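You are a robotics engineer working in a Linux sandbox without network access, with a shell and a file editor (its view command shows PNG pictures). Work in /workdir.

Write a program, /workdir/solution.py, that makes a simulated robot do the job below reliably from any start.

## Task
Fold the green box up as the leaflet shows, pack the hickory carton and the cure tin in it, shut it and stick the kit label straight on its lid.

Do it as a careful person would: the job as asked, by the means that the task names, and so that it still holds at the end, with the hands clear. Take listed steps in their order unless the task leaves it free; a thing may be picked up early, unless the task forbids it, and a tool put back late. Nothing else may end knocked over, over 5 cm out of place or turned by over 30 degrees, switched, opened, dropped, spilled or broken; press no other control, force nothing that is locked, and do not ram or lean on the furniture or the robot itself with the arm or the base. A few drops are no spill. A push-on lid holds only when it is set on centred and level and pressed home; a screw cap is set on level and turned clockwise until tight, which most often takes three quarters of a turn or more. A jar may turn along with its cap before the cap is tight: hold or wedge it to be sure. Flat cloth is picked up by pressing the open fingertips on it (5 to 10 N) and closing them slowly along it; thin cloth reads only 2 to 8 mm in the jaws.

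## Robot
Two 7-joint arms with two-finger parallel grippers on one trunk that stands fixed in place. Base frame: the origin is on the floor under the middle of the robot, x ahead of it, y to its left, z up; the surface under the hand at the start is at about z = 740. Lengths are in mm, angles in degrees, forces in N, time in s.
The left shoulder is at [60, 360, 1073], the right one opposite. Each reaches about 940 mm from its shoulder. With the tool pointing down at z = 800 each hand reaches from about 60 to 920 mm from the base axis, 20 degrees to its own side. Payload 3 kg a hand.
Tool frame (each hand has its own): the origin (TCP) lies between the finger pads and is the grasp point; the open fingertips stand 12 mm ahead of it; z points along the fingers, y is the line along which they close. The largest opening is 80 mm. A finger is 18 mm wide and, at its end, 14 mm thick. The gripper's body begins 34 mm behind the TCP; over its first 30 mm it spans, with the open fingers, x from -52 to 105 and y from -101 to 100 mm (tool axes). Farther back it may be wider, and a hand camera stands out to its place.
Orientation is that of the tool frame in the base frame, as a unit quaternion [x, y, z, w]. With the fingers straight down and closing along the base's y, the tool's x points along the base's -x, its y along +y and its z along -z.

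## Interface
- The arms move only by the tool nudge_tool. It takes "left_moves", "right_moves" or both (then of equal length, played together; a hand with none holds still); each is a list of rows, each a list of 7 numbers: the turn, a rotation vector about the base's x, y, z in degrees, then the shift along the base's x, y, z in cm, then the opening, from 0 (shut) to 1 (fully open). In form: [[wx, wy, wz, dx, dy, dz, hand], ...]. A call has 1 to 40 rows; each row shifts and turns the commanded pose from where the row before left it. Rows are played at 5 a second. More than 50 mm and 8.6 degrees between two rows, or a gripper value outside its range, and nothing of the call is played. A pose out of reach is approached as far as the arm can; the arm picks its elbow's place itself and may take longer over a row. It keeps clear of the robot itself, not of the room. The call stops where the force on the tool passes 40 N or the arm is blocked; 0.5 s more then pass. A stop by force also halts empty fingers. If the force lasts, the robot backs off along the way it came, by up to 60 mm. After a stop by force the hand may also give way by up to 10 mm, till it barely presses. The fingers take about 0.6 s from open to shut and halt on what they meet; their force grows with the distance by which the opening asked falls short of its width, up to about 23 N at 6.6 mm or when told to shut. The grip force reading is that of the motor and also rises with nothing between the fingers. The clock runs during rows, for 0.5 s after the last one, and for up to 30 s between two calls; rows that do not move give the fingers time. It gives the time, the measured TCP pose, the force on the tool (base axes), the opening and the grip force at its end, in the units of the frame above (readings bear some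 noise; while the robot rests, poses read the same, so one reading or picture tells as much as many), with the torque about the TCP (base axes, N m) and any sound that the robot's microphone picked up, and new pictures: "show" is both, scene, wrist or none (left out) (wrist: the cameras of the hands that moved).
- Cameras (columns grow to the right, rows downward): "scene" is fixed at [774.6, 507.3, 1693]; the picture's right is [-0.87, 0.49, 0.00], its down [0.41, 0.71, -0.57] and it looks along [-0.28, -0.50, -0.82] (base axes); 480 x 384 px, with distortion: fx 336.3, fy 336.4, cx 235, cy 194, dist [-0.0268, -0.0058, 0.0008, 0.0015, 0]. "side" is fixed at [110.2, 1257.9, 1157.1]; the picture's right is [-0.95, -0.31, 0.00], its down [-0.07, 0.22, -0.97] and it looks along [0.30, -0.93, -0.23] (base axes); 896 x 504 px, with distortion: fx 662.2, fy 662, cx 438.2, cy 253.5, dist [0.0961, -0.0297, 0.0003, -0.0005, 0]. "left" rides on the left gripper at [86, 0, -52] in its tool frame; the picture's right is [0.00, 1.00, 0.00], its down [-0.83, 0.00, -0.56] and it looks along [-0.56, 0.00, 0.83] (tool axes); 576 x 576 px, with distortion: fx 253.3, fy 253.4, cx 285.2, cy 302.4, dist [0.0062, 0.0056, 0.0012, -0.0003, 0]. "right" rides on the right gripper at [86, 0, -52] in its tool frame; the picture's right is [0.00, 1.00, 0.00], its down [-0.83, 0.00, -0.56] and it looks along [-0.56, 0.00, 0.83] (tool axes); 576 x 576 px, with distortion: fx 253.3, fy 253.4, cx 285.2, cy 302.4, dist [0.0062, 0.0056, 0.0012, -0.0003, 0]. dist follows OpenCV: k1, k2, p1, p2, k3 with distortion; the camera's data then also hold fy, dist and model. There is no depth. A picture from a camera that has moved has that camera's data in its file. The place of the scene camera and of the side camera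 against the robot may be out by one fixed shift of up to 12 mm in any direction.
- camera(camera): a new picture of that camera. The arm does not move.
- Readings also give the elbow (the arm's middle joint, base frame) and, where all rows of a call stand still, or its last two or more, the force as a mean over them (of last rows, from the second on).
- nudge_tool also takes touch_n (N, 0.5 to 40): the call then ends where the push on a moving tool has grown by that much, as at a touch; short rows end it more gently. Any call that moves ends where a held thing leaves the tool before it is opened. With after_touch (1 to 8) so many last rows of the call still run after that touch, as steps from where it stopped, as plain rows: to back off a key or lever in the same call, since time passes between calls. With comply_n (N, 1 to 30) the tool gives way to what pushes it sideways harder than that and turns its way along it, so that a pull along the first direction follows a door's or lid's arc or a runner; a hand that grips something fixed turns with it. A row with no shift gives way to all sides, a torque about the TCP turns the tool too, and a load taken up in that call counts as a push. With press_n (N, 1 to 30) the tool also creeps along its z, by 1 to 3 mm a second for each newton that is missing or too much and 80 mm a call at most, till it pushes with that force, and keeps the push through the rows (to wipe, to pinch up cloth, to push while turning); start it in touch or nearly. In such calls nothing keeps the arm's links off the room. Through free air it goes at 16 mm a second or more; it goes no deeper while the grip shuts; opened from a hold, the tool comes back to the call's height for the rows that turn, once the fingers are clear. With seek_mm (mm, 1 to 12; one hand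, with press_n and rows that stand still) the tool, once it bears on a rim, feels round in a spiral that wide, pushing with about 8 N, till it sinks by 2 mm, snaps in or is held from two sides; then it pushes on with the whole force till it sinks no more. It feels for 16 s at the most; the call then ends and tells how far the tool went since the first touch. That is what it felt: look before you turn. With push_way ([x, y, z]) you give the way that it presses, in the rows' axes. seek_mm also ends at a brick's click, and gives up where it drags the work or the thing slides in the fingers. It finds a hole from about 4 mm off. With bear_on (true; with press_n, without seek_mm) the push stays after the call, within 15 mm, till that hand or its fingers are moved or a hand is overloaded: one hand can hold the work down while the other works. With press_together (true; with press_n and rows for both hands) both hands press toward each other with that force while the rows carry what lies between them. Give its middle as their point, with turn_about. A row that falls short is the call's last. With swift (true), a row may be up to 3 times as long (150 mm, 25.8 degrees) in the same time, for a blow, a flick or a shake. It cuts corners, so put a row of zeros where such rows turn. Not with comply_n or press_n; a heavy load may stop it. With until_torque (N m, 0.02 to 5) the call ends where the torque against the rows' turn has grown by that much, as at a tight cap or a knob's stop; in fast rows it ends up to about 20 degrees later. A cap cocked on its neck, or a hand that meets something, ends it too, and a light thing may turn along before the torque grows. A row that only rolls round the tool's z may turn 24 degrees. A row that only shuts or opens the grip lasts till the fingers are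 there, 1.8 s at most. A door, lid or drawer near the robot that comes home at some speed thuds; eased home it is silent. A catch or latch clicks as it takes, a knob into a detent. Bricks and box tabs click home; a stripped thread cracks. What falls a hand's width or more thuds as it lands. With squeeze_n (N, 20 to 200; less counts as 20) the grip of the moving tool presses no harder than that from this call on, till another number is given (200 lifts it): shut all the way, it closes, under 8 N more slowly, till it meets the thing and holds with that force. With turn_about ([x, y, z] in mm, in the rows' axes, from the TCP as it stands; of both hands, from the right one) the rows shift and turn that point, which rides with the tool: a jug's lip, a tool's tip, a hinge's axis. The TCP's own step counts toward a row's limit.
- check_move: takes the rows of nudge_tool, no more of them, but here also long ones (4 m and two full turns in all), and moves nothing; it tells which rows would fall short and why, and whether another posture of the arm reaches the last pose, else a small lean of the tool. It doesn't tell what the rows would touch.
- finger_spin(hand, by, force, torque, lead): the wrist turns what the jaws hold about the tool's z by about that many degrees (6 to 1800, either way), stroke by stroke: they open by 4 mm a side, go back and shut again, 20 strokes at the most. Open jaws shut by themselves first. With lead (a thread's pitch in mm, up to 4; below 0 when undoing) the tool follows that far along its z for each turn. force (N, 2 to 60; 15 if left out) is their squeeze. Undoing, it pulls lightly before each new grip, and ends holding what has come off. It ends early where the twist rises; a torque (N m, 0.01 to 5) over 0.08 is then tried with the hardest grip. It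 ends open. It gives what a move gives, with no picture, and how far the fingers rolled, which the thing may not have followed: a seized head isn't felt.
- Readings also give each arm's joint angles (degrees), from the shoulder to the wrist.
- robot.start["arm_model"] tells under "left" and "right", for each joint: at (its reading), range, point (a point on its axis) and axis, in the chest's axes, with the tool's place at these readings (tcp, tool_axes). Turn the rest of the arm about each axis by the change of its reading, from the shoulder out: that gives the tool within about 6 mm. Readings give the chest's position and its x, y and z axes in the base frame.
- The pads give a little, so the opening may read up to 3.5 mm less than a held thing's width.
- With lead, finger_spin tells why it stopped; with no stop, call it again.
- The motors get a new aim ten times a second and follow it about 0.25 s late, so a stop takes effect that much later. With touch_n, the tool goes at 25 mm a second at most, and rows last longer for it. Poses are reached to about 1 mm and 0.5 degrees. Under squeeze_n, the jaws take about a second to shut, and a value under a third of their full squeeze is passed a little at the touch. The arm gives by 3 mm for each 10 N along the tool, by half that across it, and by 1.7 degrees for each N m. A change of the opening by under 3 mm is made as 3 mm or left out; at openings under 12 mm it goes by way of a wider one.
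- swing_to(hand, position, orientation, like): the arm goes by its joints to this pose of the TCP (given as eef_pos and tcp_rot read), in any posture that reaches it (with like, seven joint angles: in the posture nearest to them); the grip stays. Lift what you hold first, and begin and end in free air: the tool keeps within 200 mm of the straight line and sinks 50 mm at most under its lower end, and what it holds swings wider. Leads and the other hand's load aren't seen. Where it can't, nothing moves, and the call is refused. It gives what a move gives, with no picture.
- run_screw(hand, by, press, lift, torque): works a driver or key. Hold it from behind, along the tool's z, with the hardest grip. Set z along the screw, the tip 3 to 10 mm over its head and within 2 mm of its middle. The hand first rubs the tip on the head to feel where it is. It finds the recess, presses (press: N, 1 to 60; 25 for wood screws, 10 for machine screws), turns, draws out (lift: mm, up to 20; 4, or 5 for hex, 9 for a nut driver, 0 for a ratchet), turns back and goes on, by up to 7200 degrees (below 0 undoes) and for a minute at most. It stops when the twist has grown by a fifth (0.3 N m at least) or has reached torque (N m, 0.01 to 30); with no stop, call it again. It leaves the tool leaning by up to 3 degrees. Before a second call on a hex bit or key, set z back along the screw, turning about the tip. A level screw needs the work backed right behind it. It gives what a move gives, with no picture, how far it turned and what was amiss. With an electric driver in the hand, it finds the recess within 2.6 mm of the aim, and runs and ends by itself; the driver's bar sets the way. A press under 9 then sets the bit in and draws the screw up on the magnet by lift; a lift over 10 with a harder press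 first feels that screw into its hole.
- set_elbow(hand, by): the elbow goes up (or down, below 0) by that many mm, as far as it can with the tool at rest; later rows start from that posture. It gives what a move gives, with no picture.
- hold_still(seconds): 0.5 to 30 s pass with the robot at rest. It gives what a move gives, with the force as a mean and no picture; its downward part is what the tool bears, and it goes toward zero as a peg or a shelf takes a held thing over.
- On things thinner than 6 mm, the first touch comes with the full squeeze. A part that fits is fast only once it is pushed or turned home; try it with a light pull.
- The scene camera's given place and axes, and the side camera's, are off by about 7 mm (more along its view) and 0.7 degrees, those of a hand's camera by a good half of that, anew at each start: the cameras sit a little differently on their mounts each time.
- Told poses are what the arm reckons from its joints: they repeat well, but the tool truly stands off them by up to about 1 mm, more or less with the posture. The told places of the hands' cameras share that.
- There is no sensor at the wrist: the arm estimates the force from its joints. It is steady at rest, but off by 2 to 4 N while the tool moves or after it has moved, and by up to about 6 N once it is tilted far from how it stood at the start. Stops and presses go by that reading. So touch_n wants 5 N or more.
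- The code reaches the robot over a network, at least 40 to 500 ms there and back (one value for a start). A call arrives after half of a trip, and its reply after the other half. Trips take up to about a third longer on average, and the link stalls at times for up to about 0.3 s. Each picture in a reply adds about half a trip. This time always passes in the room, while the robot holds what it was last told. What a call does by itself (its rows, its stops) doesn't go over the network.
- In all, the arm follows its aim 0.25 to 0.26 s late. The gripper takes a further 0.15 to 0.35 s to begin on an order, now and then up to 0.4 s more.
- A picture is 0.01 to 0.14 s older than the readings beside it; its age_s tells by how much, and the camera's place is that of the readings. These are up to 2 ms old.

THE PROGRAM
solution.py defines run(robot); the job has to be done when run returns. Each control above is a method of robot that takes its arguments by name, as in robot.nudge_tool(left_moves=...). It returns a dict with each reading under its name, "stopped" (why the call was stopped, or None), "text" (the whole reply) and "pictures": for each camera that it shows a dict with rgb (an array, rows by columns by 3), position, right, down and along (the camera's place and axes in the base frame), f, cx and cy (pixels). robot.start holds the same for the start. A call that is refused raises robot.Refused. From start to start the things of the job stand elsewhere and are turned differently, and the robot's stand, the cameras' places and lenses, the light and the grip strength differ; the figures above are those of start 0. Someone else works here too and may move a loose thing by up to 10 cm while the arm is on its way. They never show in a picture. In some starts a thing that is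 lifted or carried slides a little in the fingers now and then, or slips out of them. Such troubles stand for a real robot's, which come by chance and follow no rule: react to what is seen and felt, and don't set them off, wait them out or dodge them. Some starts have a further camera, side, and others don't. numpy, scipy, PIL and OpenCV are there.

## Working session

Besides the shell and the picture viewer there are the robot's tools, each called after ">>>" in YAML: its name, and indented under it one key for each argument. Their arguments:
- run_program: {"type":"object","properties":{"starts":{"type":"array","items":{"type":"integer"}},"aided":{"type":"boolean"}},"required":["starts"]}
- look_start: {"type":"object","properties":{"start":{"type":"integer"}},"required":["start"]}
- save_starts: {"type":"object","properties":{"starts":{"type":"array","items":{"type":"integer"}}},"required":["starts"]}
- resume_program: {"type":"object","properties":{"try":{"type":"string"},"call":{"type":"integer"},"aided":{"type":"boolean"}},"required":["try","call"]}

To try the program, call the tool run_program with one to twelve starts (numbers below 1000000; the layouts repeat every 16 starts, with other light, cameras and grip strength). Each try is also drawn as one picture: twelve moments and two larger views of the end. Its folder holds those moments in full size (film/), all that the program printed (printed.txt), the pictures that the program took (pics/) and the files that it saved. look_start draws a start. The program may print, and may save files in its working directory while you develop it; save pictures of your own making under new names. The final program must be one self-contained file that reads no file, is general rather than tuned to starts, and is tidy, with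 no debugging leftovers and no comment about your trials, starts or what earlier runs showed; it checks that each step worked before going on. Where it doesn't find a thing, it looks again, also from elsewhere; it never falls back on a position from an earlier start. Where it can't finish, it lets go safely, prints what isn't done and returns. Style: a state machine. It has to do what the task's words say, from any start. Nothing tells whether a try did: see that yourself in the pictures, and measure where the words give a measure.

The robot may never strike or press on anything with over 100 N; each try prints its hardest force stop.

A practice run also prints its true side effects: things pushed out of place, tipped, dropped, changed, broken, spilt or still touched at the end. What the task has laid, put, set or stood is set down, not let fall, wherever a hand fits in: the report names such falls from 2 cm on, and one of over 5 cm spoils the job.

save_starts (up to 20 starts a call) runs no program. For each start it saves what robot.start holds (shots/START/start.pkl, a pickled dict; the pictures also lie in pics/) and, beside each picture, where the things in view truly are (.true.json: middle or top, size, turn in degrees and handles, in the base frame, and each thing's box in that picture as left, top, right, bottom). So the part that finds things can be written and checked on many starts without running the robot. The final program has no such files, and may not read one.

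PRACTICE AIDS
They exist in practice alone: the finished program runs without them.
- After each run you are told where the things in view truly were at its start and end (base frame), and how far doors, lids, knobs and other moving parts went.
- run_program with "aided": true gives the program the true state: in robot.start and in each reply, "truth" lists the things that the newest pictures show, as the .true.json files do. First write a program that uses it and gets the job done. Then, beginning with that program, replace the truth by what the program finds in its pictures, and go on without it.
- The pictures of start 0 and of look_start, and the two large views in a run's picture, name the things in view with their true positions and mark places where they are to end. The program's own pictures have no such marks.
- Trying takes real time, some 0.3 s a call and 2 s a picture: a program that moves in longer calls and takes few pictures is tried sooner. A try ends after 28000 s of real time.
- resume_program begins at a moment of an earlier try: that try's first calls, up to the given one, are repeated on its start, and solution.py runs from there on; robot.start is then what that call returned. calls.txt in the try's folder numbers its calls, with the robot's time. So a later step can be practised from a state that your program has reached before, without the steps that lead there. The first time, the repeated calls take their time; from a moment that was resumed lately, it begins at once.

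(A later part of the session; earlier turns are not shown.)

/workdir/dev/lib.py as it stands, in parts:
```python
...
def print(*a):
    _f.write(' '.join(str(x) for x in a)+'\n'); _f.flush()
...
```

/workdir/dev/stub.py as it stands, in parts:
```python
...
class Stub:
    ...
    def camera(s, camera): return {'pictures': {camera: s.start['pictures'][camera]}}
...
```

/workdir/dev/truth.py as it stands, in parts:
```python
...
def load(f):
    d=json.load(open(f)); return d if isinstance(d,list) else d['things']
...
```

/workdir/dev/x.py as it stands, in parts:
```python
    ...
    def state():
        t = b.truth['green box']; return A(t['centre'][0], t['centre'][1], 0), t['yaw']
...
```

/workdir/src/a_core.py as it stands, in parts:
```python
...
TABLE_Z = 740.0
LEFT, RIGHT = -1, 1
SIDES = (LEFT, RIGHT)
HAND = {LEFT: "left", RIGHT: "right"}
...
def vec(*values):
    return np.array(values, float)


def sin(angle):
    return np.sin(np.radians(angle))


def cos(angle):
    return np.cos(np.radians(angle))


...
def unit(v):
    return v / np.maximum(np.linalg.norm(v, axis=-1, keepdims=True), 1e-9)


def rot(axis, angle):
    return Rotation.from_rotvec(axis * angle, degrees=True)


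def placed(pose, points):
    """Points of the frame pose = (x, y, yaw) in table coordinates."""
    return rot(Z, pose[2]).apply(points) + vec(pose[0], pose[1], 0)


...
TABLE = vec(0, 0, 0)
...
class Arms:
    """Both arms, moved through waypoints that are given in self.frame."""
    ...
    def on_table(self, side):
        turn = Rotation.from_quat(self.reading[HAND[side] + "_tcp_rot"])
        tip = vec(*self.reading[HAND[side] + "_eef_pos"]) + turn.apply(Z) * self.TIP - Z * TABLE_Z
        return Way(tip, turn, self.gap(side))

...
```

>>> run_program:
  starts: [2,6,12,14,15]
  aided: true

```text
start 2: the program ran to its end; ended at 14 s after 4 calls; force stops 0; side effects: none; picture: runs/078_start2/film.png
truly, at the start (base frame, mm): green box middle [398.0, 124.0, 741.0], turned -126.0 degrees; hickory carton middle [592.0, 424.0, 750.0], turned 120.0 degrees; green box inside top [401.0, 121.0, 743.0], turned -126.0 degrees; cure tin middle [334.0, 430.0, 750.0], turned -97.0 degrees; kit label middle [327.0, -272.0, 815.0], turned -113.0 degrees; green box lid middle [556.0, 7.0, 741.0], turned to -0.0 degrees (shut 90.0, open 0.0); green box left lid wing middle [629.0, 104.0, 741.0], turned to 0.0 degrees (shut 90.0, open 0.0); green box back wall middle [478.0, 65.0, 741.0], turned to -0.0 degrees (shut 90.0, open 0.0); green box tuck flap middle [631.0, -48.0, 741.0], turned to -0.0 degrees (shut 90.0, open 0.0); green box left back ear middle [556.0, 174.0, 741.0], turned to 0.0 degrees (shut 90.0, open 0.0); green box right lid wing middle [485.0, -91.0, 741.0], turned to 0.0 degrees (shut 90.0, open 0.0); green box left inner wall middle [523.0, 295.0, 741.0], turned to 0.0 degrees (shut 90.0, open 0.0); green box left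 wall top middle [503.0, 266.0, 741.0], turned to 0.0 degrees (shut 90.0, open 0.0); green box left front ear middle [399.0, 290.0, 741.0], turned to -0.0 degrees (shut 90.0, open 0.0); green box right back ear middle [396.0, -43.0, 741.0], turned to 0.0 degrees (shut 90.0, open 0.0); green box left outer wall middle [481.0, 237.0, 741.0], turned to 0.0 degrees (shut 90.0, open 0.0)
truly, at the end (base frame, mm): green box middle [398.0, 124.0, 741.0], turned -126.0 degrees; hickory carton middle [592.0, 424.0, 750.0], turned 120.0 degrees; green box inside top [401.0, 121.0, 743.0], turned -126.0 degrees; cure tin middle [334.0, 430.0, 750.0], turned -97.0 degrees; kit label middle [327.0, -272.0, 815.0], turned -113.0 degrees; green box left back ear middle [556.0, 174.0, 741.0], turned to 0.0 degrees (shut 90.0, open 0.0); green box left outer wall middle [481.0, 237.0, 741.0], turned to 0.0 degrees (shut 90.0, open 0.0); green box left wall top middle [503.0, 266.0, 741.0], turned to 0.0 degrees (shut 90.0, open 0.0); green box left inner wall middle [523.0, 295.0, 741.0], turned to 0.0 degrees (shut 90.0, open 0.0); green box right lid wing middle [485.0, -91.0, 741.0], turned to 0.0 degrees (shut 90.0, open 0.0); green box left lid wing middle [629.0, 104.0, 741.0], turned to 0.0 degrees (shut 90.0, open 0.0); label feeder middle [351.0, -282.0, 777.0], turned -113.0 degrees; green box back wall middle [478.0, 65.0, 741.0], turned to -0.0 degrees (shut 90.0, open 0.0); green box left front ear middle [399.0, 290.0, 741.0], turned to -0.0 degrees (shut 90.0, open 0.0); green box tuck flap middle [631.0, -48.0, 741.0], turned to -0.0 degrees (shut 90.0, open 0.0); green box lid middle [556.0, 7.0, 741.0], turned to -0.0 degrees (shut 90.0, open 0.0)
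truly, parts that move: green box lid turns from 90 (shut) to 0 (open) degrees: -0 at the start, -0 to -0 on the way, -0 at the end; green box left lid wing turns from 90 (shut) to 0 (open) degrees: 0 at the start, 0 to 0 on the way, 0 at the end; green box back wall turns from 90 (shut) to 0 (open) degrees: -0 at the start, -0 to -0 on the way, -0 at the end; green box tuck flap turns from 90 (shut) to 0 (open) degrees: -0 at the start, -0 to -0 on the way, -0 at the end; green box left back ear turns from 90 (shut) to 0 (open) degrees: 0 at the start, 0 to 0 on the way, 0 at the end; green box right lid wing turns from 90 (shut) to 0 (open) degrees: 0 at the start, 0 to 0 on the way, 0 at the end; green box left inner wall turns from 90 (shut) to 0 (open) degrees: 0 at the start, 0 to 0 on the way, 0 at the end; green box left wall top turns from 90 (shut) to 0 (open) degrees: 0 at the start, 0 to 0 on the way, 0 at the end

start 6: the program ran to its end; ended at 12 s after 4 calls; force stops 0; side effects: none; picture: runs/078_start6/film.png
truly, at the start (base frame, mm): green box middle [520.0, 25.0, 741.0], turned -56.0 degrees; hickory carton middle [563.0, 283.0, 752.0], turned -85.0 degrees; green box inside top [524.0, 27.0, 743.0], turned -56.0 degrees; cure tin middle [508.0, 396.0, 750.0], turned -11.0 degrees; kit label middle [519.0, -405.0, 815.0], turned -93.0 degrees; green box left lid wing middle [616.0, 236.0, 741.0], turned to -0.0 degrees (shut 90.0, open 0.0); green box left back ear middle [526.0, 191.0, 741.0], turned to 0.0 degrees (shut 90.0, open 0.0); green box right inner wall middle [639.0, -151.0, 741.0], turned to 0.0 degrees (shut 90.0, open 0.0); green box right wall top middle [619.0, -122.0, 741.0], turned to 0.0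 degrees (shut 90.0, open 0.0); green box right outer wall middle [599.0, -92.0, 741.0], turned to 0.0 degrees (shut 90.0, open 0.0); green box left inner wall middle [401.0, 201.0, 741.0], turned to 0.0 degrees (shut 90.0, open 0.0); green box left wall top middle [421.0, 171.0, 741.0], turned to 0.0 degrees (shut 90.0, open 0.0); green box right back ear middle [677.0, -32.0, 741.0], turned to 0.0 degrees (shut 90.0, open 0.0); green box left outer wall middle [441.0, 142.0, 741.0], turned to 0.0 degrees (shut 90.0, open 0.0); green box right front ear middle [515.0, -142.0, 741.0], turned to -0.0 degrees (shut 90.0, open 0.0); green box lid middle [683.0, 135.0, 741.0], turned to 0.0 degrees (shut 90.0, open 0.0)
truly, at the end (base frame, mm): green box middle [520.0, 25.0, 741.0], turned -56.0 degrees; hickory carton middle [563.0, 283.0, 752.0], turned -85.0 degrees; green box inside top [524.0, 27.0, 743.0], turned -56.0 degrees; cure tin middle [508.0, 396.0, 750.0], turned -11.0 degrees; kit label middle [519.0, -405.0, 815.0], turned -93.0 degrees; green box left back ear middle [526.0, 191.0, 741.0], turned to 0.0 degrees (shut 90.0, open 0.0); green box right front ear middle [515.0, -142.0, 741.0], turned to -0.0 degrees (shut 90.0, open 0.0); green box left lid wing middle [616.0, 236.0, 741.0], turned to -0.0 degrees (shut 90.0, open 0.0); green box right inner wall middle [639.0, -151.0, 741.0], turned to 0.0 degrees (shut 90.0, open 0.0); green box right wall top middle [619.0, -122.0, 741.0], turned to 0.0 degrees (shut 90.0, open 0.0); green box left outer wall middle [441.0, 142.0, 741.0], turned to 0.0 degrees (shut 90.0, open 0.0); green box right outer wall middle [599.0, -92.0, 741.0], turned to 0.0 degrees (shut 90.0, open 0.0); green box left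 wall top middle [421.0, 171.0, 741.0], turned to 0.0 degrees (shut 90.0, open 0.0); green box back wall middle [602.0, 80.0, 741.0], turned to -0.0 degrees (shut 90.0, open 0.0); green box left inner wall middle [401.0, 201.0, 741.0], turned to 0.0 degrees (shut 90.0, open 0.0); label feeder middle [545.0, -406.0, 777.0], turned -93.0 degrees
truly, parts that move: green box left lid wing turns from 90 (shut) to 0 (open) degrees: -0 at the start, -0 to -0 on the way, -0 at the end; green box left back ear turns from 90 (shut) to 0 (open) degrees: 0 at the start, 0 to 0 on the way, 0 at the end; green box right inner wall turns from 90 (shut) to 0 (open) degrees: 0 at the start, 0 to 0 on the way, 0 at the end; green box right wall top turns from 90 (shut) to 0 (open) degrees: 0 at the start, 0 to 0 on the way, 0 at the end; green box right outer wall turns from 90 (shut) to 0 (open) degrees: 0 at the start, 0 to 0 on the way, 0 at the end; green box left inner wall turns from 90 (shut) to 0 (open) degrees: 0 at the start, 0 to 0 on the way, 0 at the end; green box left wall top turns from 90 (shut) to 0 (open) degrees: 0 at the start, 0 to 0 on the way, 0 at the end; green box right back ear turns from 90 (shut) to 0 (open) degrees: 0 at the start, 0 to 0 on the way, 0 at the end

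start 12: the program ran to its end; ended at 13 s after 4 calls; force stops 0; side effects: none; picture: runs/078_start12/film.png
truly, at the start (base frame, mm): green box middle [722.0, 80.0, 742.0], turned 70.0 degrees; hickory carton middle [671.0, 468.0, 750.0], turned 157.0 degrees; green box inside top [719.0, 82.0, 743.0], turned 70.0 degrees; cure tin middle [503.0, 339.0, 750.0], turned 119.0 degrees; kit label middle [699.0, -276.0, 815.0], turned -54.0 degrees; label feeder middle [720.0, -261.0, 777.0], turned -54.0 degrees; green box tuck flap middle [450.0, 179.0, 742.0], turned to 0.0 degrees (shut 90.0, open 0.0); green box left inner wall middle [650.0, -119.0, 742.0], turned to -0.0 degrees (shut 90.0, open 0.0); green box right lid wing middle [578.0, 262.0, 742.0], turned to -0.0 degrees (shut 90.0, open 0.0); green box left wall top middle [662.0, -86.0, 742.0], turned to -0.0 degrees (shut 90.0, open 0.0); green box left outer wall middle [674.0, -52.0, 742.0], turned to 0.0 degrees (shut 90.0, open 0.0); green box left front ear middle [768.0, -80.0, 742.0], turned to -0.0 degrees (shut 90.0, open 0.0); green box lid middle [538.0, 147.0, 742.0], turned to -0.0 degrees (shut 90.0, open 0.0); green box left back ear middle [584.0, -13.0, 742.0], turned to -0.0 degrees (shut 90.0, open 0.0); green box right back ear middle [677.0, 240.0, 742.0], turned to -0.0 degrees (shut 90.0, open 0.0); green box back wall middle [629.0, 114.0, 742.0], turned to -0.0 degrees (shut 90.0, open 0.0)
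truly, at the end (base frame, mm): green box middle [722.0, 80.0, 742.0], turned 70.0 degrees; hickory carton middle [671.0, 468.0, 750.0], turned 157.0 degrees; green box inside top [719.0, 82.0, 743.0], turned 70.0 degrees; cure tin middle [503.0, 339.0, 750.0], turned 119.0 degrees; kit label middle [699.0, -276.0, 815.0], turned -54.0 degrees; green box lid middle [538.0, 147.0, 742.0], turned to -0.0 degrees (shut 90.0, open 0.0); green box right lid wing middle [578.0, 262.0, 742.0], turned to -0.0 degrees (shut 90.0, open 0.0); green box tuck flap middle [450.0, 179.0, 742.0], turned to 0.0 degrees (shut 90.0, open 0.0); green box back wall middle [629.0, 114.0, 742.0], turned to -0.0 degrees (shut 90.0, open 0.0); label feeder middle [720.0, -261.0, 777.0], turned -54.0 degrees; green box left inner wall middle [650.0, -119.0, 742.0], turned to -0.0 degrees (shut 90.0, open 0.0); green box right back ear middle [677.0, 240.0, 742.0], turned to -0.0 degrees (shut 90.0, open 0.0); green box left wall top middle [662.0, -86.0, 742.0], turned to -0.0 degrees (shut 90.0, open 0.0); green box left lid wing middle [495.0, 34.0, 742.0], turned to -0.0 degrees (shut 90.0, open 0.0); green box left back ear middle [584.0, -13.0, 742.0], turned to -0.0 degrees (shut 90.0, open 0.0); green box left outer wall middle [674.0, -52.0, 742.0], turned to 0.0 degrees (shut 90.0, open 0.0)
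truly, parts that move: green box tuck flap turns from 90 (shut) to 0 (open) degrees: 0 at the start, 0 to 0 on the way, 0 at the end; green box left inner wall turns from 90 (shut) to 0 (open) degrees: -0 at the start, -0 to -0 on the way, -0 at the end; green box right lid wing turns from 90 (shut) to 0 (open) degrees: -0 at the start, -0 to -0 on the way, -0 at the end; green box left wall top turns from 90 (shut) to 0 (open) degrees: -0 at the start, -0 to -0 on the way, -0 at the end; green box left outer wall turns from 90 (shut) to 0 (open) degrees: 0 at the start, 0 to 0 on the way, 0 at the end; green box left front ear turns from 90 (shut) to 0 (open) degrees: -0 at the start, -0 to -0 on the way, -0 at the end; green box lid turns from 90 (shut) to 0 (open) degrees: -0 at the start, -0 to -0 on the way, -0 at the end; green box left back ear turns from 90 (shut) to 0 (open) degrees: -0 at the start, -0 to -0 on the way, -0 at the end

start 14: the program ran to its end; ended at 13 s after 4 calls; force stops 0; side effects: none; picture: runs/078_start14/film.png
truly, at the start (base frame, mm): green box middle [633.0, 55.0, 742.0], turned 105.0 degrees; hickory carton middle [707.0, 597.0, 750.0], turned 52.0 degrees; green box inside top [629.0, 54.0, 743.0], turned 105.0 degrees; cure tin middle [572.0, 352.0, 750.0], turned -81.0 degrees; kit label middle [566.0, -254.0, 815.0], turned -58.0 degrees; label feeder middle [588.0, -241.0, 777.0], turned -58.0 degrees; green box left inner wall middle [687.0, -151.0, 742.0], turned to -0.0 degrees (shut 90.0, open 0.0); green box left wall top middle [678.0, -116.0, 742.0], turned to -0.0 degrees (shut 90.0, open 0.0); green box left outer wall middle [669.0, -82.0, 742.0], turned to 0.0 degrees (shut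 90.0, open 0.0); green box left back ear middle [573.0, -101.0, 742.0], turned to -0.0 degrees (shut 90.0, open 0.0); green box left front ear middle [762.0, -51.0, 742.0], turned to -0.0 degrees (shut 90.0, open 0.0); green box right inner wall middle [580.0, 260.0, 742.0], turned to -0.0 degrees (shut 90.0, open 0.0); green box left lid wing middle [472.0, -113.0, 742.0], turned to -0.0 degrees (shut 90.0, open 0.0); green box right wall top middle [588.0, 226.0, 742.0], turned to -0.0 degrees (shut 90.0, open 0.0); green box back wall middle [537.0, 30.0, 742.0], turned to -0.0 degrees (shut 90.0, open 0.0); green box right outer wall middle [598.0, 191.0, 742.0], turned to 0.0 degrees (shut 90.0, open 0.0)
truly, at the end (base frame, mm): green box middle [633.0, 55.0, 742.0], turned 105.0 degrees; hickory carton middle [707.0, 597.0, 750.0], turned 52.0 degrees; green box inside top [629.0, 54.0, 743.0], turned 105.0 degrees; cure tin middle [572.0, 352.0, 750.0], turned -81.0 degrees; kit label middle [566.0, -254.0, 815.0], turned -58.0 degrees; label feeder middle [588.0, -241.0, 777.0], turned -58.0 degrees; green box right back ear middle [505.0, 160.0, 742.0], turned to -0.0 degrees (shut 90.0, open 0.0); green box right wall top middle [588.0, 226.0, 742.0], turned to -0.0 degrees (shut 90.0, open 0.0); green box right outer wall middle [598.0, 191.0, 742.0], turned to 0.0 degrees (shut 90.0, open 0.0); green box right inner wall middle [580.0, 260.0, 742.0], turned to -0.0 degrees (shut 90.0, open 0.0); green box left back ear middle [573.0, -101.0, 742.0], turned to -0.0 degrees (shut 90.0, open 0.0); green box left lid wing middle [472.0, -113.0, 742.0], turned to -0.0 degrees (shut 90.0, open 0.0); green box right lid wing middle [411.0, 122.0, 742.0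], turned to -0.0 degrees (shut 90.0, open 0.0); green box right front ear middle [694.0, 210.0, 742.0], turned to -0.0 degrees (shut 90.0, open 0.0); green box left inner wall middle [687.0, -151.0, 742.0], turned to -0.0 degrees (shut 90.0, open 0.0); green box left wall top middle [678.0, -116.0, 742.0], turned to -0.0 degrees (shut 90.0, open 0.0)
truly, parts that move: green box left inner wall turns from 90 (shut) to 0 (open) degrees: -0 at the start, -0 to -0 on the way, -0 at the end; green box left wall top turns from 90 (shut) to 0 (open) degrees: -0 at the start, -0 to -0 on the way, -0 at the end; green box left outer wall turns from 90 (shut) to 0 (open) degrees: 0 at the start, 0 to 0 on the way, 0 at the end; green box left back ear turns from 90 (shut) to 0 (open) degrees: -0 at the start, -0 to -0 on the way, -0 at the end; green box left front ear turns from 90 (shut) to 0 (open) degrees: -0 at the start, -0 to -0 on the way, -0 at the end; green box right inner wall turns from 90 (shut) to 0 (open) degrees: -0 at the start, -0 to -0 on the way, -0 at the end; green box left lid wing turns from 90 (shut) to 0 (open) degrees: -0 at the start, -0 to -0 on the way, -0 at the end; green box right wall top turns from 90 (shut) to 0 (open) degrees: -0 at the start, -0 to -0 on the way, -0 at the end

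start 15: the program ran to its end; ended at 12 s after 4 calls; force stops 0; side effects: none; picture: runs/078_start15/film.png
truly, at the start (base frame, mm): green box middle [512.0, -95.0, 742.0], turned 81.0 degrees; hickory carton middle [476.0, 314.0, 750.0], turned -141.0 degrees; green box inside top [508.0, -95.0, 743.0], turned 81.0 degrees; cure tin middle [389.0, 196.0, 750.0], turned -91.0 degrees; kit label middle [573.0, -451.0, 815.0], turned -89.0 degrees; green box left front ear middle [587.0, -244.0, 742.0], turned to -0.0 degrees (shut 90.0, open 0.0); green box left outer wall middle [489.0, -235.0, 742.0], turned to 0.0 degrees (shut 90.0, open 0.0); green box left wall top middle [483.0, -270.0, 742.0], turned to -0.0 degrees (shut 90.0, open 0.0); green box left inner wall middle [478.0, -305.0, 742.0], turned to -0.0 degrees (shut 90.0, open 0.0); green box front wall middle [610.0, -112.0, 742.0], turned to -0.0 degrees (shut 90.0, open 0.0); green box right inner wall middle [547.0, 114.0, 742.0], turned to -0.0 degrees (shut 90.0, open 0.0); green box left back ear middle [394.0, -213.0, 742.0], turned to -0.0 degrees (shut 90.0, open 0.0); green box right wall top middle [541.0, 79.0, 742.0], turned to -0.0 degrees (shut 90.0, open 0.0); green box right outer wall middle [535.0, 44.0, 742.0], turned to -0.0 degrees (shut 90.0, open 0.0); label feeder middle [599.0, -450.0, 777.0], turned -89.0 degrees; green box right front ear middle [631.0, 22.0, 742.0], turned to -0.0 degrees (shut 90.0, open 0.0)
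truly, at the end (base frame, mm): green box middle [512.0, -95.0, 742.0], turned 81.0 degrees; hickory carton middle [476.0, 314.0, 750.0], turned -141.0 degrees; green box inside top [508.0, -95.0, 743.0], turned 81.0 degrees; cure tin middle [389.0, 196.0, 750.0], turned -91.0 degrees; kit label middle [573.0, -451.0, 815.0], turned -89.0 degrees; green box left outer wall middle [489.0, -235.0, 742.0], turned to 0.0 degrees (shut 90.0, open 0.0); green box left front ear middle [587.0, -244.0, 742.0], turned to -0.0 degrees (shut 90.0, open 0.0); green box right inner wall middle [547.0, 114.0, 742.0], turned to -0.0 degrees (shut 90.0, open 0.0); green box left wall top middle [483.0, -270.0, 742.0], turned to -0.0 degrees (shut 90.0, open 0.0); green box front wall middle [610.0, -112.0, 742.0], turned to -0.0 degrees (shut 90.0, open 0.0); green box right wall top middle [541.0, 79.0, 742.0], turned to -0.0 degrees (shut 90.0, open 0.0); green box left inner wall middle [478.0, -305.0, 742.0], turned to -0.0 degrees (shut 90.0, open 0.0); green box left back ear middle [394.0, -213.0, 742.0], turned to -0.0 degrees (shut 90.0, open 0.0); green box right outer wall middle [535.0, 44.0, 742.0], turned to -0.0 degrees (shut 90.0, open 0.0); green box back wall middle [415.0, -79.0, 742.0], turned to -0.0 degrees (shut 90.0, open 0.0); green box right back ear middle [438.0, 54.0, 742.0], turned to -0.0 degrees (shut 90.0, open 0.0)
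truly, parts that move: green box left front ear turns from 90 (shut) to 0 (open) degrees: -0 at the start, -0 to -0 on the way, -0 at the end; green box left outer wall turns from 90 (shut) to 0 (open) degrees: 0 at the start, 0 to 0 on the way, 0 at the end; green box left wall top turns from 90 (shut) to 0 (open) degrees: -0 at the start, -0 to -0 on the way, -0 at the end; green box left inner wall turns from 90 (shut) to 0 (open) degrees: -0 at the start, -0 to -0 on the way, -0 at the end; green box front wall turns from 90 (shut) to 0 (open) degrees: -0 at the start, -0 to -0 on the way, -0 at the end; green box right inner wall turns from 90 (shut) to 0 (open) degrees: -0 at the start, -0 to -0 on the way, -0 at the end; green box left back ear turns from 90 (shut) to 0 (open) degrees: -0 at the start, -0 to -0 on the way, -0 at the end; green box right wall top turns from 90 (shut) to 0 (open) degrees: -0 at the start, -0 to -0 on the way, -0 at the end
```

```bash
cd /workdir; python3 - <<'E'
import pickle, numpy as np, cv2
rows=[]
for k in (12,2):
    s=pickle.load(open('runs/078_start%d/survey.pkl'%k,'rb'))
    ims=[cv2.resize(r['pictures'][h]['rgb'],(320,320),interpolation=cv2.INTER_AREA) for h in ('left','right') for r in s[1:]]
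    rows.append(np.hstack(ims))
print(s[1]['pictures']['left'].keys(), s[1]['pictures']['left']['age_s'], s[1]['text'][-600:])
cv2.imwrite('tmp/a.png',np.vstack(rows)[...,::-1])
E
```

```text
dict_keys(['position', 'right', 'down', 'along', 'f', 'cx', 'cy', 'fy', 'dist', 'model', 'age_s', 'rgb']) 0.115 [-60.0, 346.1, 1377.0]
right_eef_pos: [399.5, -150.5, 1051.7]
right_tcp_rot: [0.0, 1.0, 0.0, 0.0]
right_force: [0.5, -0.2, 0.5]
right_mean force: [0.32, -0.78, 0.49]
right_wrist_torque: [0.0, -0.09, 0.15]
right_finger_gap: 80.0
right_finger_force: 0.2
right_joint angles: [29.1, -24.8, 2.4, 147.1, 1.2, 57.6, 30.7]
right_elbow: [8.2, -384.9, 1394.1]
left joints allow a turn about the tool's z of: [270.0, -160.0]
right joints allow a turn about the tool's z of: [130.0, -290.0]
chest position: [-0.1, -0.1, 1072.7]
chest axes: [[1.0, -0.0001, 0.0001], [0.0001, 1.0, 0.0001], [-0.0001, -0.0001, 1.0]]
```

View /workdir/tmp/a.png

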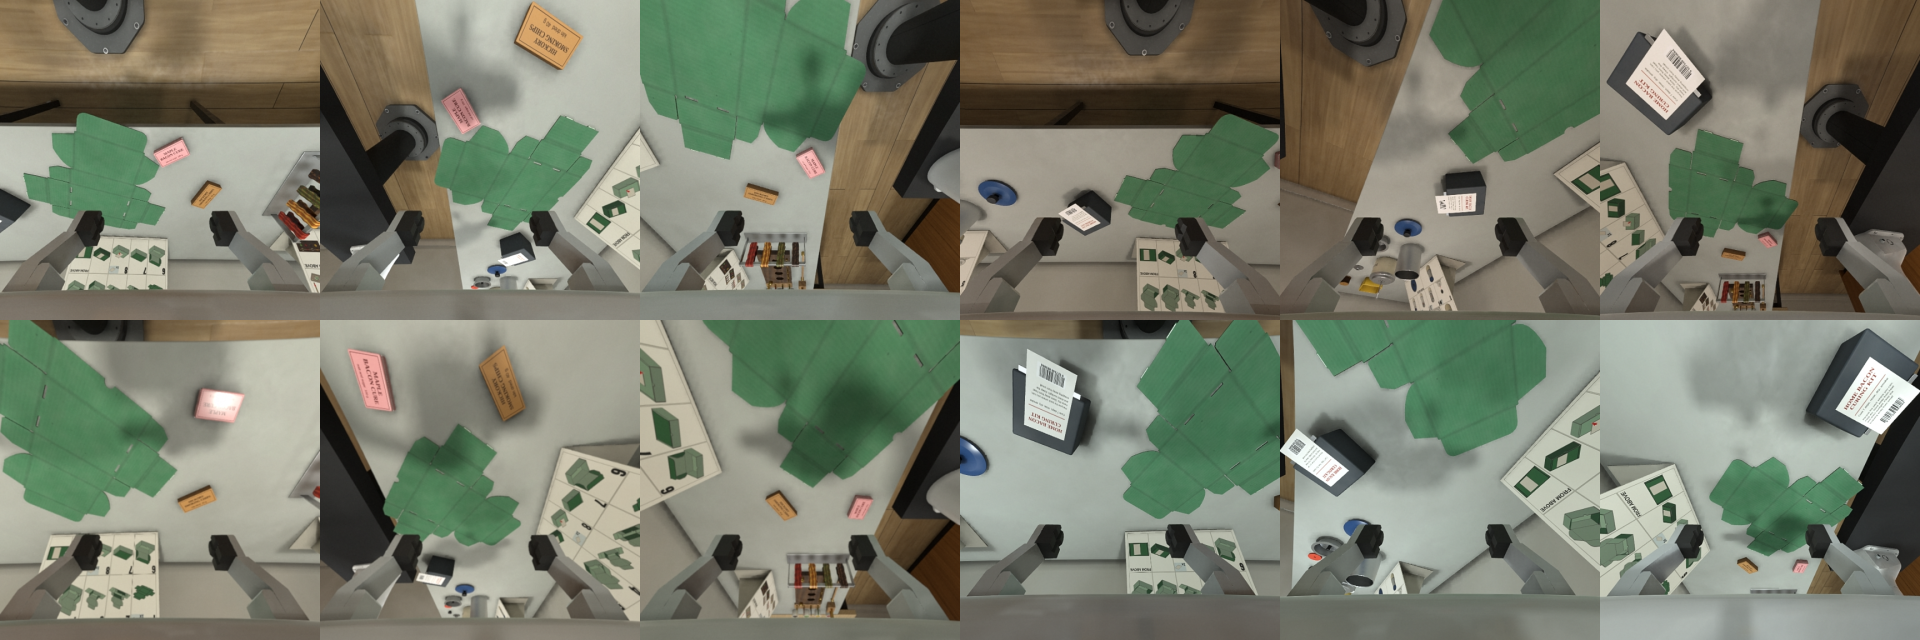

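```bash
cd /workdir; cat > src/b_model.py <<'E'


# ---------------------------------------------------------------- the box

CARD = 3.0
HALF_U, HALF_V = 108.2, 66.6   # the floor's creases
WALL_U = 105.0                 # the ears' creases, and the middle of a rolled side wall
WALL_HEIGHT = 65.0
LID_U, LID_LENGTH = 97.0, 129.4

# name: parent, a point on the crease, the way from the crease into the panel, outline when flat
MIDDLE_PANELS = {
    "floor": (None, (0, 0), (0, 1), [(108.2, -66.6), (108.2, 66.6)]),
    "front": ("floor", (0, -66.6), (0, -1), [(105, -131.6), (105, -66.6)]),
    "back": ("floor", (0, 66.6), (0, 1), [(105, 66.6), (105, 131.6)]),
    "lid": ("back", (0, 131.6), (0, 1), [(97, 131.6), (97, 261)]),
    "tuck": ("lid", (0, 261), (0, 1), [(95, 261), (95, 300), (80, 320)]),
}
SIDE_PANELS = {
    "outer": ("floor", (108.2, 0), (1, 0), [(108.2, -68), (173.3, -68), (173.3, 68), (108.2, 68)]),
    "rim": ("outer", (173.3, 0), (1, 0), [(173.3, -66), (180.1, -66), (180.1, 66), (173.3, 66)]),
    "inner": ("rim", (180.1, 0), (1, 0), [(180.1, -64), (243, -61), (243, 61), (180.1, 64)]),
    "front ear": ("front", (105, 0), (1, 0), [(105, -130), (156, -128), (168, -118), (168, -70), (105, -70)]),
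    "back ear": ("back", (105, 0), (1, 0), [(105, 70), (168, 70), (168, 118), (156, 128), (105, 130)]),
    "wing": ("lid", (97, 0), (1, 0), [(97, 133), (120, 141), (143, 164), (154, 190), (154, 235), (97, 255)]),
}


class Panel:
    """A convex piece of the blank, with points along its outline."""

    def __init__(self, parent, crease, outward, outline):
        self.parent = parent
        self.pivot = vec(*crease, CARD / 2)
        self.axis = np.cross(vec(*outward, 0), Z)
        self.corners = np.array([(u, v, CARD / 2) for u, v in outline])
        self.rim, self.rim_out, self.normals = outline_points(self.corners)
        self.offsets = np.sum(self.normals * self.corners, axis=1)


def outline_points(corners, spacing=7):
    """Points along a level anticlockwise outline, their outward normals, and the sides' normals."""
    sides = np.roll(corners, -1, axis=0) - corners
    normals = unit(np.cross(sides, Z))
    points, outs = [], []
    for corner, side, normal in zip(corners, sides, normals):
        count = max(1, int(np.linalg.norm(side) / spacing))
        points += [corner + side * (k + 0.5) / count for k in range(count)]
        outs += [normal] * count
    return np.array(points), np.array(outs), normals


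def build_panels():
    def flipped(outline):
        return [(-u, v) for u, v in reversed(outline)]

    panels = {name: Panel(parent, crease, outward, half + flipped(half))
              for name, (parent, crease, outward, half) in MIDDLE_PANELS.items()}
    for side in SIDES:
        for name, (parent, (u, v), _, outline) in SIDE_PANELS.items():
            panels[name, side] = Panel(parent if parent in MIDDLE_PANELS else (parent, side), (side * u, v),
                                       (side, 0), outline if side == RIGHT else flipped(outline))
    return panels


PANELS = build_panels()
SLOT = {name: 3 + k for k, name in enumerate(list(PANELS)[1:])}


def fold_matrix(axis, angle):
    cross = np.array([[0, -axis[2], axis[1]], [axis[2], 0, -axis[0]], [-axis[1], axis[0], 0]])
    return np.eye(3) + sin(angle) * cross + (1 - cos(angle)) * cross @ cross


class Box:
    """The box as a vector: x, y, yaw and the fold angle of each crease."""

    def __init__(self, state):
        self.state = np.array(state, float)

    @classmethod
    def flat(cls, pose):
        return cls(np.r_[pose, np.zeros(len(SLOT))])

    @property
    def pose(self):
        return self.state[:3]

    def __getitem__(self, crease):
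        return self.state[SLOT[crease]]

    def __setitem__(self, crease, angle):
        self.state[SLOT[crease]] = angle

    def frames(self):
        """For each panel, the turn and shift that take it from the flat blank to its place."""
        frames = {}
        for name, panel in PANELS.items():
            if panel.parent is None:
                frames[name] = fold_matrix(Z, self.state[2]), vec(*self.state[:2], 0)
            else:
                turn, shift = frames[panel.parent]
                fold = fold_matrix(panel.axis, self[name])
                frames[name] = turn @ fold, shift + turn @ (panel.pivot - fold @ panel.pivot)
        return frames

    def hulls(self):
        return [PANELS[name].corners @ turn.T + shift for name, (turn, shift) in self.frames().items()]

    def rims(self, eye):
        """Outline points of the faces that are turned to the eye, and their outward normals."""
        points, outs = [], []
        for name, (turn, shift) in self.frames().items():
            rim = PANELS[name].rim @ turn.T + shift
            facing = unit(eye - rim) @ turn[:, 2]
            points.append(rim + np.outer(np.clip(facing * 8, -1, 1), turn[:, 2]) * CARD / 2)
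            outs.append(PANELS[name].rim_out @ turn.T)
        return np.vstack(points), np.vstack(outs)

    def depth(self, eye, rays):
        """How far each ray goes before it meets the card."""
        nearest = np.full(len(rays), np.inf)
        for name, (turn, shift) in self.frames().items():
            panel = PANELS[name]
            origin, along = (eye - shift) @ turn, rays @ turn
            slope = np.where(np.abs(along[:, 2]) < 1e-6, 1e-6, along[:, 2])
            for face in (0, CARD):
                reach = (face - origin[2]) / slope
                inside = ((origin + along * reach[:, None]) @ panel.normals.T < panel.offsets + 0.5).all(axis=1)
                nearest = np.where(inside & (reach > 0), np.minimum(nearest, reach), nearest)
        return nearest
E
cat > src/c_vision.py <<'E'


# ---------------------------------------------------------------- pictures

def block(xs, ys, zs):
    return np.array([(x, y, z) for x in xs for y in ys for z in zs], float)


def hand_hulls(gap):
    """Convex parts of a hand, in tool axes from the middle of the fingertips."""
    hulls = [block((-31, 31), (-101, 101), (-112, -45)), block((-52, -31), (-17, 17), (-112, -54)),
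             block((-50, 50), (-50, 50), (-290, -112)), block((80, 106), (-14, 14), (-80, -50)),
             block((31, 86), (-7, 7), (-100, -75))]
    for side in (-1, 1):
        inner = side * gap / 2
        hulls.append(block((-9, 9), (inner, inner + side * 14), (-20, 0)))
        hulls.append(np.vstack([block((-9, 9), (inner, inner + side * 15), [-18]),
                                block((-11, 11), (inner, inner + side * 28), [-46])]))
    return hulls


class View:
    """One picture of a hand camera. mount is that camera's turn and shift from its told place."""

    def __init__(self, arms, side, mount):
        shot = arms.reading["pictures"][HAND[side]]
        self.side, self.mount = side, mount
        self.told_eye = vec(*shot["position"]) - Z * TABLE_Z
        self.told_axes = np.array([shot["right"], shot["down"], shot["along"]]).T
        self.focal = vec(shot["f"], shot.get("fy", shot["f"]))
        self.centre = vec(shot["cx"], shot["cy"])
        self.distortion = shot.get("dist", [0] * 5)
        rgb = cv2.GaussianBlur(np.asarray(shot["rgb"], np.float32), (0, 0), 0.7)
        self.size = rgb.shape[:2]
        self.hidden = self._robot_mask(arms)
        self.rgb = self._balanced(rgb)
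        red, green, blue = np.moveaxis(self.rgb, 2, 0)
        self.light = self.rgb.mean(axis=2)
        self.greenness = green - (red + blue) / 2
        self.green = (green - np.maximum(red, blue) > 3 + 0.12 * green) & ~self.hidden

    def _robot_mask(self, arms):
        hulls = []
        for side in SIDES:
            tip, turn, gap = arms.on_table(side)
            parts = [turn.apply(hull) + tip for hull in hand_hulls(gap)]
            if side == self.side:
                hulls += parts[-4:]
            else:
                wrist, elbow = tip - turn.apply(Z) * 230, vec(*arms.reading[HAND[side] + "_elbow"]) - Z * TABLE_Z
                cube = block(*[(-65, 65)] * 3)
                hulls += parts + [cube + spot for spot in np.linspace(wrist, elbow, 6)]
        mask = cv2.dilate(self.paint(hulls), np.ones((15, 15), np.uint8)) > 0
        mask[int(self.centre[1] + 0.8 * self.focal[1]):] = True
        return mask

    def _balanced(self, rgb):
        """The picture with its colour cast taken out, so that the table is grey."""
        pixels = rgb[::4, ::4][~self.hidden[::4, ::4]]
        top = pixels.max(axis=1)
        grey = pixels[(np.ptp(pixels, axis=1) < 0.2 * top) & (top > 60) & (top < 245)]
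        if len(grey) < 200:
            return rgb
        return rgb / np.median(grey / grey.mean(axis=1, keepdims=True), axis=0).astype(np.float32)

    @property
    def eye(self):
        return self.told_eye + self.told_axes @ self.mount[3:]

    def project(self, points, limit=1.9):
        """Pixels of table points; those too far off the axis give NaN."""
        axes = self.told_axes @ Rotation.from_rotvec(self.mount[:3], degrees=True).as_matrix()
        seen = (points - self.eye) @ axes
        x, y = np.moveaxis(seen[..., :2] / np.maximum(seen[..., 2:], 1e-3), -1, 0)
        square = np.minimum(x * x + y * y, 4.0)
        k1, k2, p1, p2, k3 = self.distortion
        gain = 1 + square * (k1 + square * (k2 + square * k3))
        gain = np.where((seen[..., 2] > 5) & (np.hypot(x, y) < limit), gain, np.nan)
        bent = np.stack([x * gain + 2 * p1 * x * y + p2 * (square + 2 * x * x),
                         y * gain + 2 * p2 * x * y + p1 * (square + 2 * y * y)], axis=-1)
        return bent * self.focal + self.centre

    def paint(self, hulls, shrink=1):
        """A mask of convex bodies, at 1/shrink of the picture's size."""
        mask = np.zeros((self.size[0] // shrink, self.size[1] // shrink), np.uint8)
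        pixels = (self.project(np.vstack(hulls), limit=8) + 0.5) / shrink - 0.5
        for part in np.split(pixels, np.cumsum([len(hull) for hull in hulls])[:-1]):
            part = part[np.isfinite(part[:, 0])]
            if len(part) > 2:
                cv2.fillConvexPoly(mask, cv2.convexHull((part * 16).astype(np.int32)), 1, shift=4)
        return mask

    def sample(self, image, pixels):
        """Values of an image at pixels; NaN outside the picture and behind the robot."""
        spots = np.nan_to_num(pixels, nan=-9).astype(np.float32)
        known = np.where(self.hidden, np.nan, image).astype(np.float32)
        return cv2.remap(known, spots, None, cv2.INTER_LINEAR, borderValue=np.nan)


class Plan:
    """A grid over the table, on which pictures are laid out as seen from above."""

    CELL = 4.0
    xs, ys = np.arange(100, 1100, CELL), np.arange(-800, 900, CELL)

    @classmethod
    def layers(cls, views, feature, height):
        grid = np.stack(np.meshgrid(cls.xs, cls.ys, [height], indexing="ij"), axis=-1)[:, :, 0]
        return np.array([view.sample(feature(view), view.project(grid)) for view in views])

    @classmethod
    def votes(cls, views, feature, height):
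        """From -1 where no view shows the feature to 1 where all do; 0 where none sees the spot."""
        layers = 2 * cls.layers(views, feature, height) - 1
        return (np.nansum(layers, axis=0) / np.maximum(np.isfinite(layers).sum(axis=0), 1)).astype(np.float32)

    @classmethod
    def stencil(cls, hulls, yaw, radius):
        size = int(radius / cls.CELL)
        mask = np.zeros((2 * size + 1, 2 * size + 1), np.uint8)
        for hull in hulls:
            cells = rot(Z, yaw).apply(hull)[:, 1::-1] / cls.CELL + size
            cv2.fillConvexPoly(mask, cv2.convexHull((cells * 16).astype(np.int32)), 1, shift=4)
        return mask.astype(np.float32)

    @classmethod
    def best_pose(cls, score, yaws):
        """The pose with the highest value among the maps score(yaw), and that value."""
        best = (-np.inf, None)
        for yaw in yaws:
            values = score(yaw)
            i, j = np.unravel_index(np.argmax(values), values.shape)
            if values[i, j] > best[0]:
                best = (values[i, j], vec(cls.xs[i], cls.ys[j], yaw))
        return best[::-1]


def correlate(image, stencil):
    return cv2.filter2D(image, -1, stencil, borderType=cv2.BORDER_CONSTANT)


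# ---------------------------------------------------------------- fitting shapes to pictures

def edge_offsets(view, image, pixels, normals, reach, falling):
    """How far out along each normal the best edge lies, and how steep it is.

    Where falling is set, only a fall of the image's value toward the outside counts.
    """
    steps = np.arange(-reach - 1, reach + 1.1, 0.5)
    line = pixels[:, None] + normals[:, None] * steps[:, None]
    beside = normals[:, None, ::-1] * vec(1.5, -1.5)
    profile = np.mean([view.sample(image, line + k * beside) for k in (-1, 0, 1)], axis=0)
    fall = (profile[:, :-2] - profile[:, 2:])
    fall = np.where(falling[:, None], fall, np.abs(fall))
    seen = np.isfinite(fall).all(axis=1)
    fall = np.nan_to_num(fall)
    peak = 1 + np.argmax((fall * (1 - 0.5 * (steps[1:-1] / reach) ** 2))[:, 1:-1], axis=1)
    before, top, after = (fall[np.arange(len(fall)), peak + k] for k in (-1, 0, 1))
    fine = np.clip((after - before) / np.maximum(2 * (2 * top - before - after), 1e-3), -1, 1)
    return steps[peak + 1] + 0.5 * fine, np.where(seen, top, np.nan)


def box_edges(box, view, reach):
    """The box's edges in a view: which outline points show, their normals, offsets and trust."""
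    points, outs = box.rims(view.eye)
    rays = unit(points - view.eye)
    distance = np.linalg.norm(points - view.eye, axis=1)
    across = unit(np.cross(rays, box.rim_tangents()))
    across *= np.sign(np.sum(across * outs, axis=1))[:, None]
    pixel = distance[:, None] / view.focal[0]
    pixels = view.project(points)
    beyond = box.depth(view.eye, unit(points + across * np.maximum(2.5 * pixel, 4) - view.eye))
    shows = (np.abs(box.depth(view.eye, unit(points - across * 1.5 * pixel - view.eye)) - distance) < 6 + 5 * pixel[:, 0])
    return shows
E
echo
```

```text
(no output)
```

```bash
cd /workdir; python3 - <<'E'
s=open('src/c_vision.py').read()
s=s[:s.index('def box_edges')]
s+='''def find_edges(shape, view, reach):
    """Match the shape's outline to a view: chosen points, their normals, targets and weights."""
    points, outs, tangents = shape.rims(view.eye)
    pixels = view.project(points)
    normals = unit(view.project(points + tangents) - pixels)[:, ::-1] * vec(1, -1)
    normals *= np.sign(np.sum(normals * (view.project(points + outs) - pixels), axis=1))[:, None]
    image, clear, faint = shape.contrast(view, points, outs, tangents)
    chosen = np.flatnonzero((clear | faint) & np.isfinite(normals[:, 0]))
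    if len(chosen) == 0:
        return chosen, np.zeros((0, 2)), np.zeros((0, 2)), np.zeros(0)
    pixels, normals, clear = pixels[chosen], normals[chosen], clear[chosen]
    offsets, steepness = edge_offsets(view, image, pixels, normals, reach, clear)
    weights = np.clip(steepness / 3 - 0.5, 0, 1) * np.where(clear, 1, 0.4)
    seen = np.isfinite(weights)
    return chosen[seen], normals[seen], (pixels + normals * offsets[:, None])[seen], weights[seen]


def fit_edges(shape, views, spread, reaches=(8, 5, 3, 3), mounts=()):
    """Move the shape's outline onto the edges in the views; spread is how unsure its state is.

    The camera mounts that are given are fitted along. Returns the share of edge points that agree.
    """
    free = np.flatnonzero(spread)
    knobs = [(shape.state, k) for k in free] + [(mount, k) for mount in mounts for k in range(6)]
    doubt = np.r_[spread[free], np.tile([0.5, 0.5, 0.5, 4, 4, 4], len(mounts))]
    prior = np.r_[shape.state[free], np.zeros(6 * len(mounts))]

    def misses(matches):
        return np.concatenate([np.sum(normals * (view.project(shape.rims(view.eye)[0][chosen]) - targets), axis=1)
                               for view, (chosen, normals, targets, _) in zip(views, matches)])

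    for reach in reaches:
        matches = [find_edges(shape, view, reach) for view in views]
        weights = np.concatenate([match[3] for match in matches])
        miss = np.nan_to_num(misses(matches))
        if len(miss) < 12:
            return 0.0
        slopes = []
        for values, k in knobs:
            values[k] += 0.1
            slopes.append(np.nan_to_num(misses(matches) - miss) / 0.1)
            values[k] -= 0.1
        slopes, change = np.array(slopes).T, np.zeros(len(knobs))
        drift = prior - [values[k] for values, k in knobs]
        for scale in np.geomspace(reach / 2, max(0.7, reach / 6), 6):
            trust = weights / (1 + ((miss + slopes @ change) / scale) ** 2) ** 2
            change = np.linalg.solve(slopes.T @ (slopes * trust[:, None]) + np.diag(4 / doubt ** 2),
                                     4 * drift / doubt ** 2 - slopes.T @ (trust * miss))
        for (values, k), delta in zip(knobs, change):
            values[k] += delta
    return float(np.mean((np.abs(miss + slopes @ change) < 1.5) & (weights > 0.1)))


def mismatch_with(views, feature, shrink=3):
    """A function that tells how badly convex bodies cover a feature: 0 is best, 1 is worst."""
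    def small(mask):
        return cv2.resize(mask.astype(np.float32), None, fx=1 / shrink, fy=1 / shrink, interpolation=cv2.INTER_AREA)

    wanted = [(small(feature(view) & ~view.hidden), small(~view.hidden)) for view in views]

    def mismatch(hulls):
        shared = either = 1e-6
        for view, (mask, known) in zip(views, wanted):
            painted = view.paint(hulls, shrink) * known
            shared += np.minimum(painted, mask).sum()
            either += np.maximum(painted, mask).sum()
        return 1 - shared / either

    return mismatch


def descend(cost, state, steps, rounds=4):
    """Lower cost() by changing state in place, one entry at a time, in steps that shrink."""
    best = cost()
    for scale in 0.5 ** np.arange(rounds):
        for _ in range(4):
            before = best
            for k in np.flatnonzero(steps):
                for step in (steps[k] * scale, -steps[k] * scale):
                    while True:
                        state[k] += step
                        value = cost()
                        if value > best - 1e-5:
                            state[k] -= step
                            break
                        best = value
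            if best == before:
                break
    return best


def find_blank(views):
    """The flat blank, searched for all over the table; None if it is not there."""
    votes = Plan.votes(views, lambda view: view.green, CARD)
    hulls = Box.flat(TABLE).hulls()
    pose, score = Plan.best_pose(lambda yaw: correlate(votes, Plan.stencil(hulls, yaw, 340)), range(-180, 180, 4))
    return Box.flat(pose) if score > 0.5 * Plan.stencil(hulls, 0, 340).sum() else None
'''
open('src/c_vision.py','w').write(s)
s=open('src/b_model.py').read()
s=s[:s.index('    def rims(self, eye)')]+'''    def rims(self, eye):
        """Outline points of the faces that are turned to the eye, their normals and tangents."""
        points, outs, tangents = [], [], []
        for name, (turn, shift) in self.frames().items():
            panel = PANELS[name]
            facing = np.clip((eye - shift) @ turn[:, 2] / 20, -1, 1)
            points.append(panel.rim @ turn.T + shift + turn[:, 2] * facing * CARD / 2)
            outs.append(panel.rim_out @ turn.T)
            tangents.append(panel.rim_along @ turn.T)
        return np.vstack(points), np.vstack(outs), np.vstack(tangents)

    def contrast(self, view, points, outs, tangents):
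        """The image to search, the points with no card behind them, and those with card far behind."""
        distance = np.linalg.norm(points - view.eye, axis=1)
        across = unit(np.cross(points - view.eye, tangents))
        across *= (np.sign(np.sum(across * outs, axis=1)) * np.maximum(distance / 100, 4))[:, None]
        shows = self.depth(view.eye, unit(points - outs - view.eye)) > distance - 5
        beyond = self.depth(view.eye, unit(points + across - view.eye))
        return view.greenness, shows & np.isinf(beyond), shows & (beyond > distance + 10)

'''+s[s.index('    def depth(self'):]
s=s.replace("        self.offsets =","        self.rim_along = np.cross(Z, self.rim_out)\n        self.offsets =")
open('src/b_model.py','w').write(s)
E
cat > dev/off.py <<'E'
"""offline helpers: load the sources, make views from saved readings, overlays"""
import pickle, glob, time, types, sys
exec(''.join(open(f).read() for f in sorted(glob.glob('/workdir/src/*.py'))))
np.set_printoptions(precision=1, suppress=True, linewidth=200)
def views_of(readings, mounts):
    out = []
    for r in readings:
        a = Arms(types.SimpleNamespace(start=r))
        out += [View(a, s, mounts[s]) for s in SIDES if HAND[s] in r['pictures']]
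    return out
def truth_of(readings):
    return {t['name']: t for r in readings for t in r.get('truth') or []}
def overlay(v, shape=None, size=480):
    im = np.clip(v.rgb, 0, 255).astype(np.uint8).copy()
    cv2.drawContours(im, cv2.findContours(v.hidden.astype(np.uint8), cv2.RETR_LIST, cv2.CHAIN_APPROX_NONE)[0], -1, (0,0,255), 1)
    if shape is not None:
        ch, n, t, w = find_edges(shape, v, 3); P = shape.rims(v.eye); px = v.project(P[0]); clear = shape.contrast(v, *P)[1]
        for i, tt, ww in zip(ch, t, w):
            ok = np.linalg.norm(px[i]-tt) < 1.5 and ww > 0.1
            cv2.circle(im, tuple((px[i]*16).astype(int)), 16, ((255,255,0) if clear[i] else (0,255,255)) if ok else (255,0,0), -1, shift=4)
    return cv2.resize(im, (size, size), interpolation=cv2.INTER_AREA)
def save(ims, cols):
    ims = list(ims); ims += [ims[0]*0]*(-len(ims) % cols)
    cv2.imwrite('/workdir/tmp/a.png', np.vstack([np.hstack(ims[i:i+cols]) for i in range(0, len(ims), cols)])[..., ::-1])
E
cat > tmp/t1.py <<'E'
exec(open('/workdir/dev/off.py').read())
acc=[]
for k in (2,6,12,14,15):
    rs=pickle.load(open('runs/078_start%d/survey.pkl'%k,'rb')); mounts={s:np.zeros(6) for s in SIDES}
    t=time.time(); vs=views_of(rs[1:],mounts); t1=time.time(); b=find_blank(vs); t2=time.time(); p0=b.pose.copy()
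    sp=np.zeros(len(b.state)); sp[:3]=20,20,10
    q0=fit_edges(b,vs,sp,(12,8)); q=fit_edges(b,vs,sp,(8,5,3,3),list(mounts.values())); T=truth_of(rs)['green box']
    print(k,p0,b.pose,T['centre'],T['yaw'],'q %.2f %.2f'%(q0,q),mounts[LEFT],mounts[RIGHT],'t %.1f %.1f %.1f'%(t1-t,t2-t1,time.time()-t2))
    U,V=np.meshgrid(np.arange(0,260,.25),np.arange(330,-140,-.25))
    for v in vs:
        for sg in (1,-1):
            P=placed(b.pose,np.c_[sg*U.ravel(),V.ravel(),np.full(U.size,3.)]); d=np.linalg.norm(P-v.eye,axis=1).reshape(U.shape)
            g=v.sample(v.greenness,v.project(P).reshape(*U.shape,2)); w=np.isfinite(g)*(380/d)**10
            g=np.nan_to_num(g)*w
            acc=[g,w] if not acc else [acc[0]+g,acc[1]+w]
    if k==12: ims=[overlay(v,b) for v in vs]
save(ims,3)
np.save('tmp/avg.npy',acc[0]/acc[1])
E
python3 tmp/t1.py
```

```text
2 [ 400.  120. -128.] [ 400.   124.3 -126.8] [398.0, 124.0, 741.0] -126.0 q 0.39 0.88 [ 0.   0.   0.5  2.6 -0.4 -3.3] [ 0.  -0.1  0.4  4.3  4.4 -6.9] t 0.1 0.6 0.6
6 [524.  24. -56.] [520.7  24.6 -55.9] [520.0, 25.0, 741.0] -56.0 q 0.65 0.87 [ 0.1 -0.1  0.2 -2.1  2.1  4.3] [0.5 0.1 0.2 0.2 2.  3.3] t 0.1 0.6 0.6
12 [724.  84.  72.] [721.8  80.7  70.2] [722.0, 80.0, 742.0] 70.0 q 0.41 0.88 [-0.2  0.2 -0.3  0.8  0.9 -4.2] [ 0.3 -0.1 -0.2 -0.1 -1.2  1.9] t 0.1 0.6 0.6
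14 [632.  52. 104.] [633.2  54.7 104.5] [633.0, 55.0, 742.0] 105.0 q 0.63 0.84 [ 0.1  0.1 -0.  -0.5  1.5 -0.3] [ 0.3 -0.1 -0.   1.8 -0.2 -7.1] t 0.1 0.6 0.6
15 [512. -96.  80.] [511.4 -94.7  80.7] [512.0, -95.0, 742.0] 81.0 q 0.34 0.82 [-0.2  0.1 -0.2  1.9  1.  -6.2] [-0.1 -0.  -0.3  6.3  3.5 -0.5] t 0.1 0.6 0.6
```

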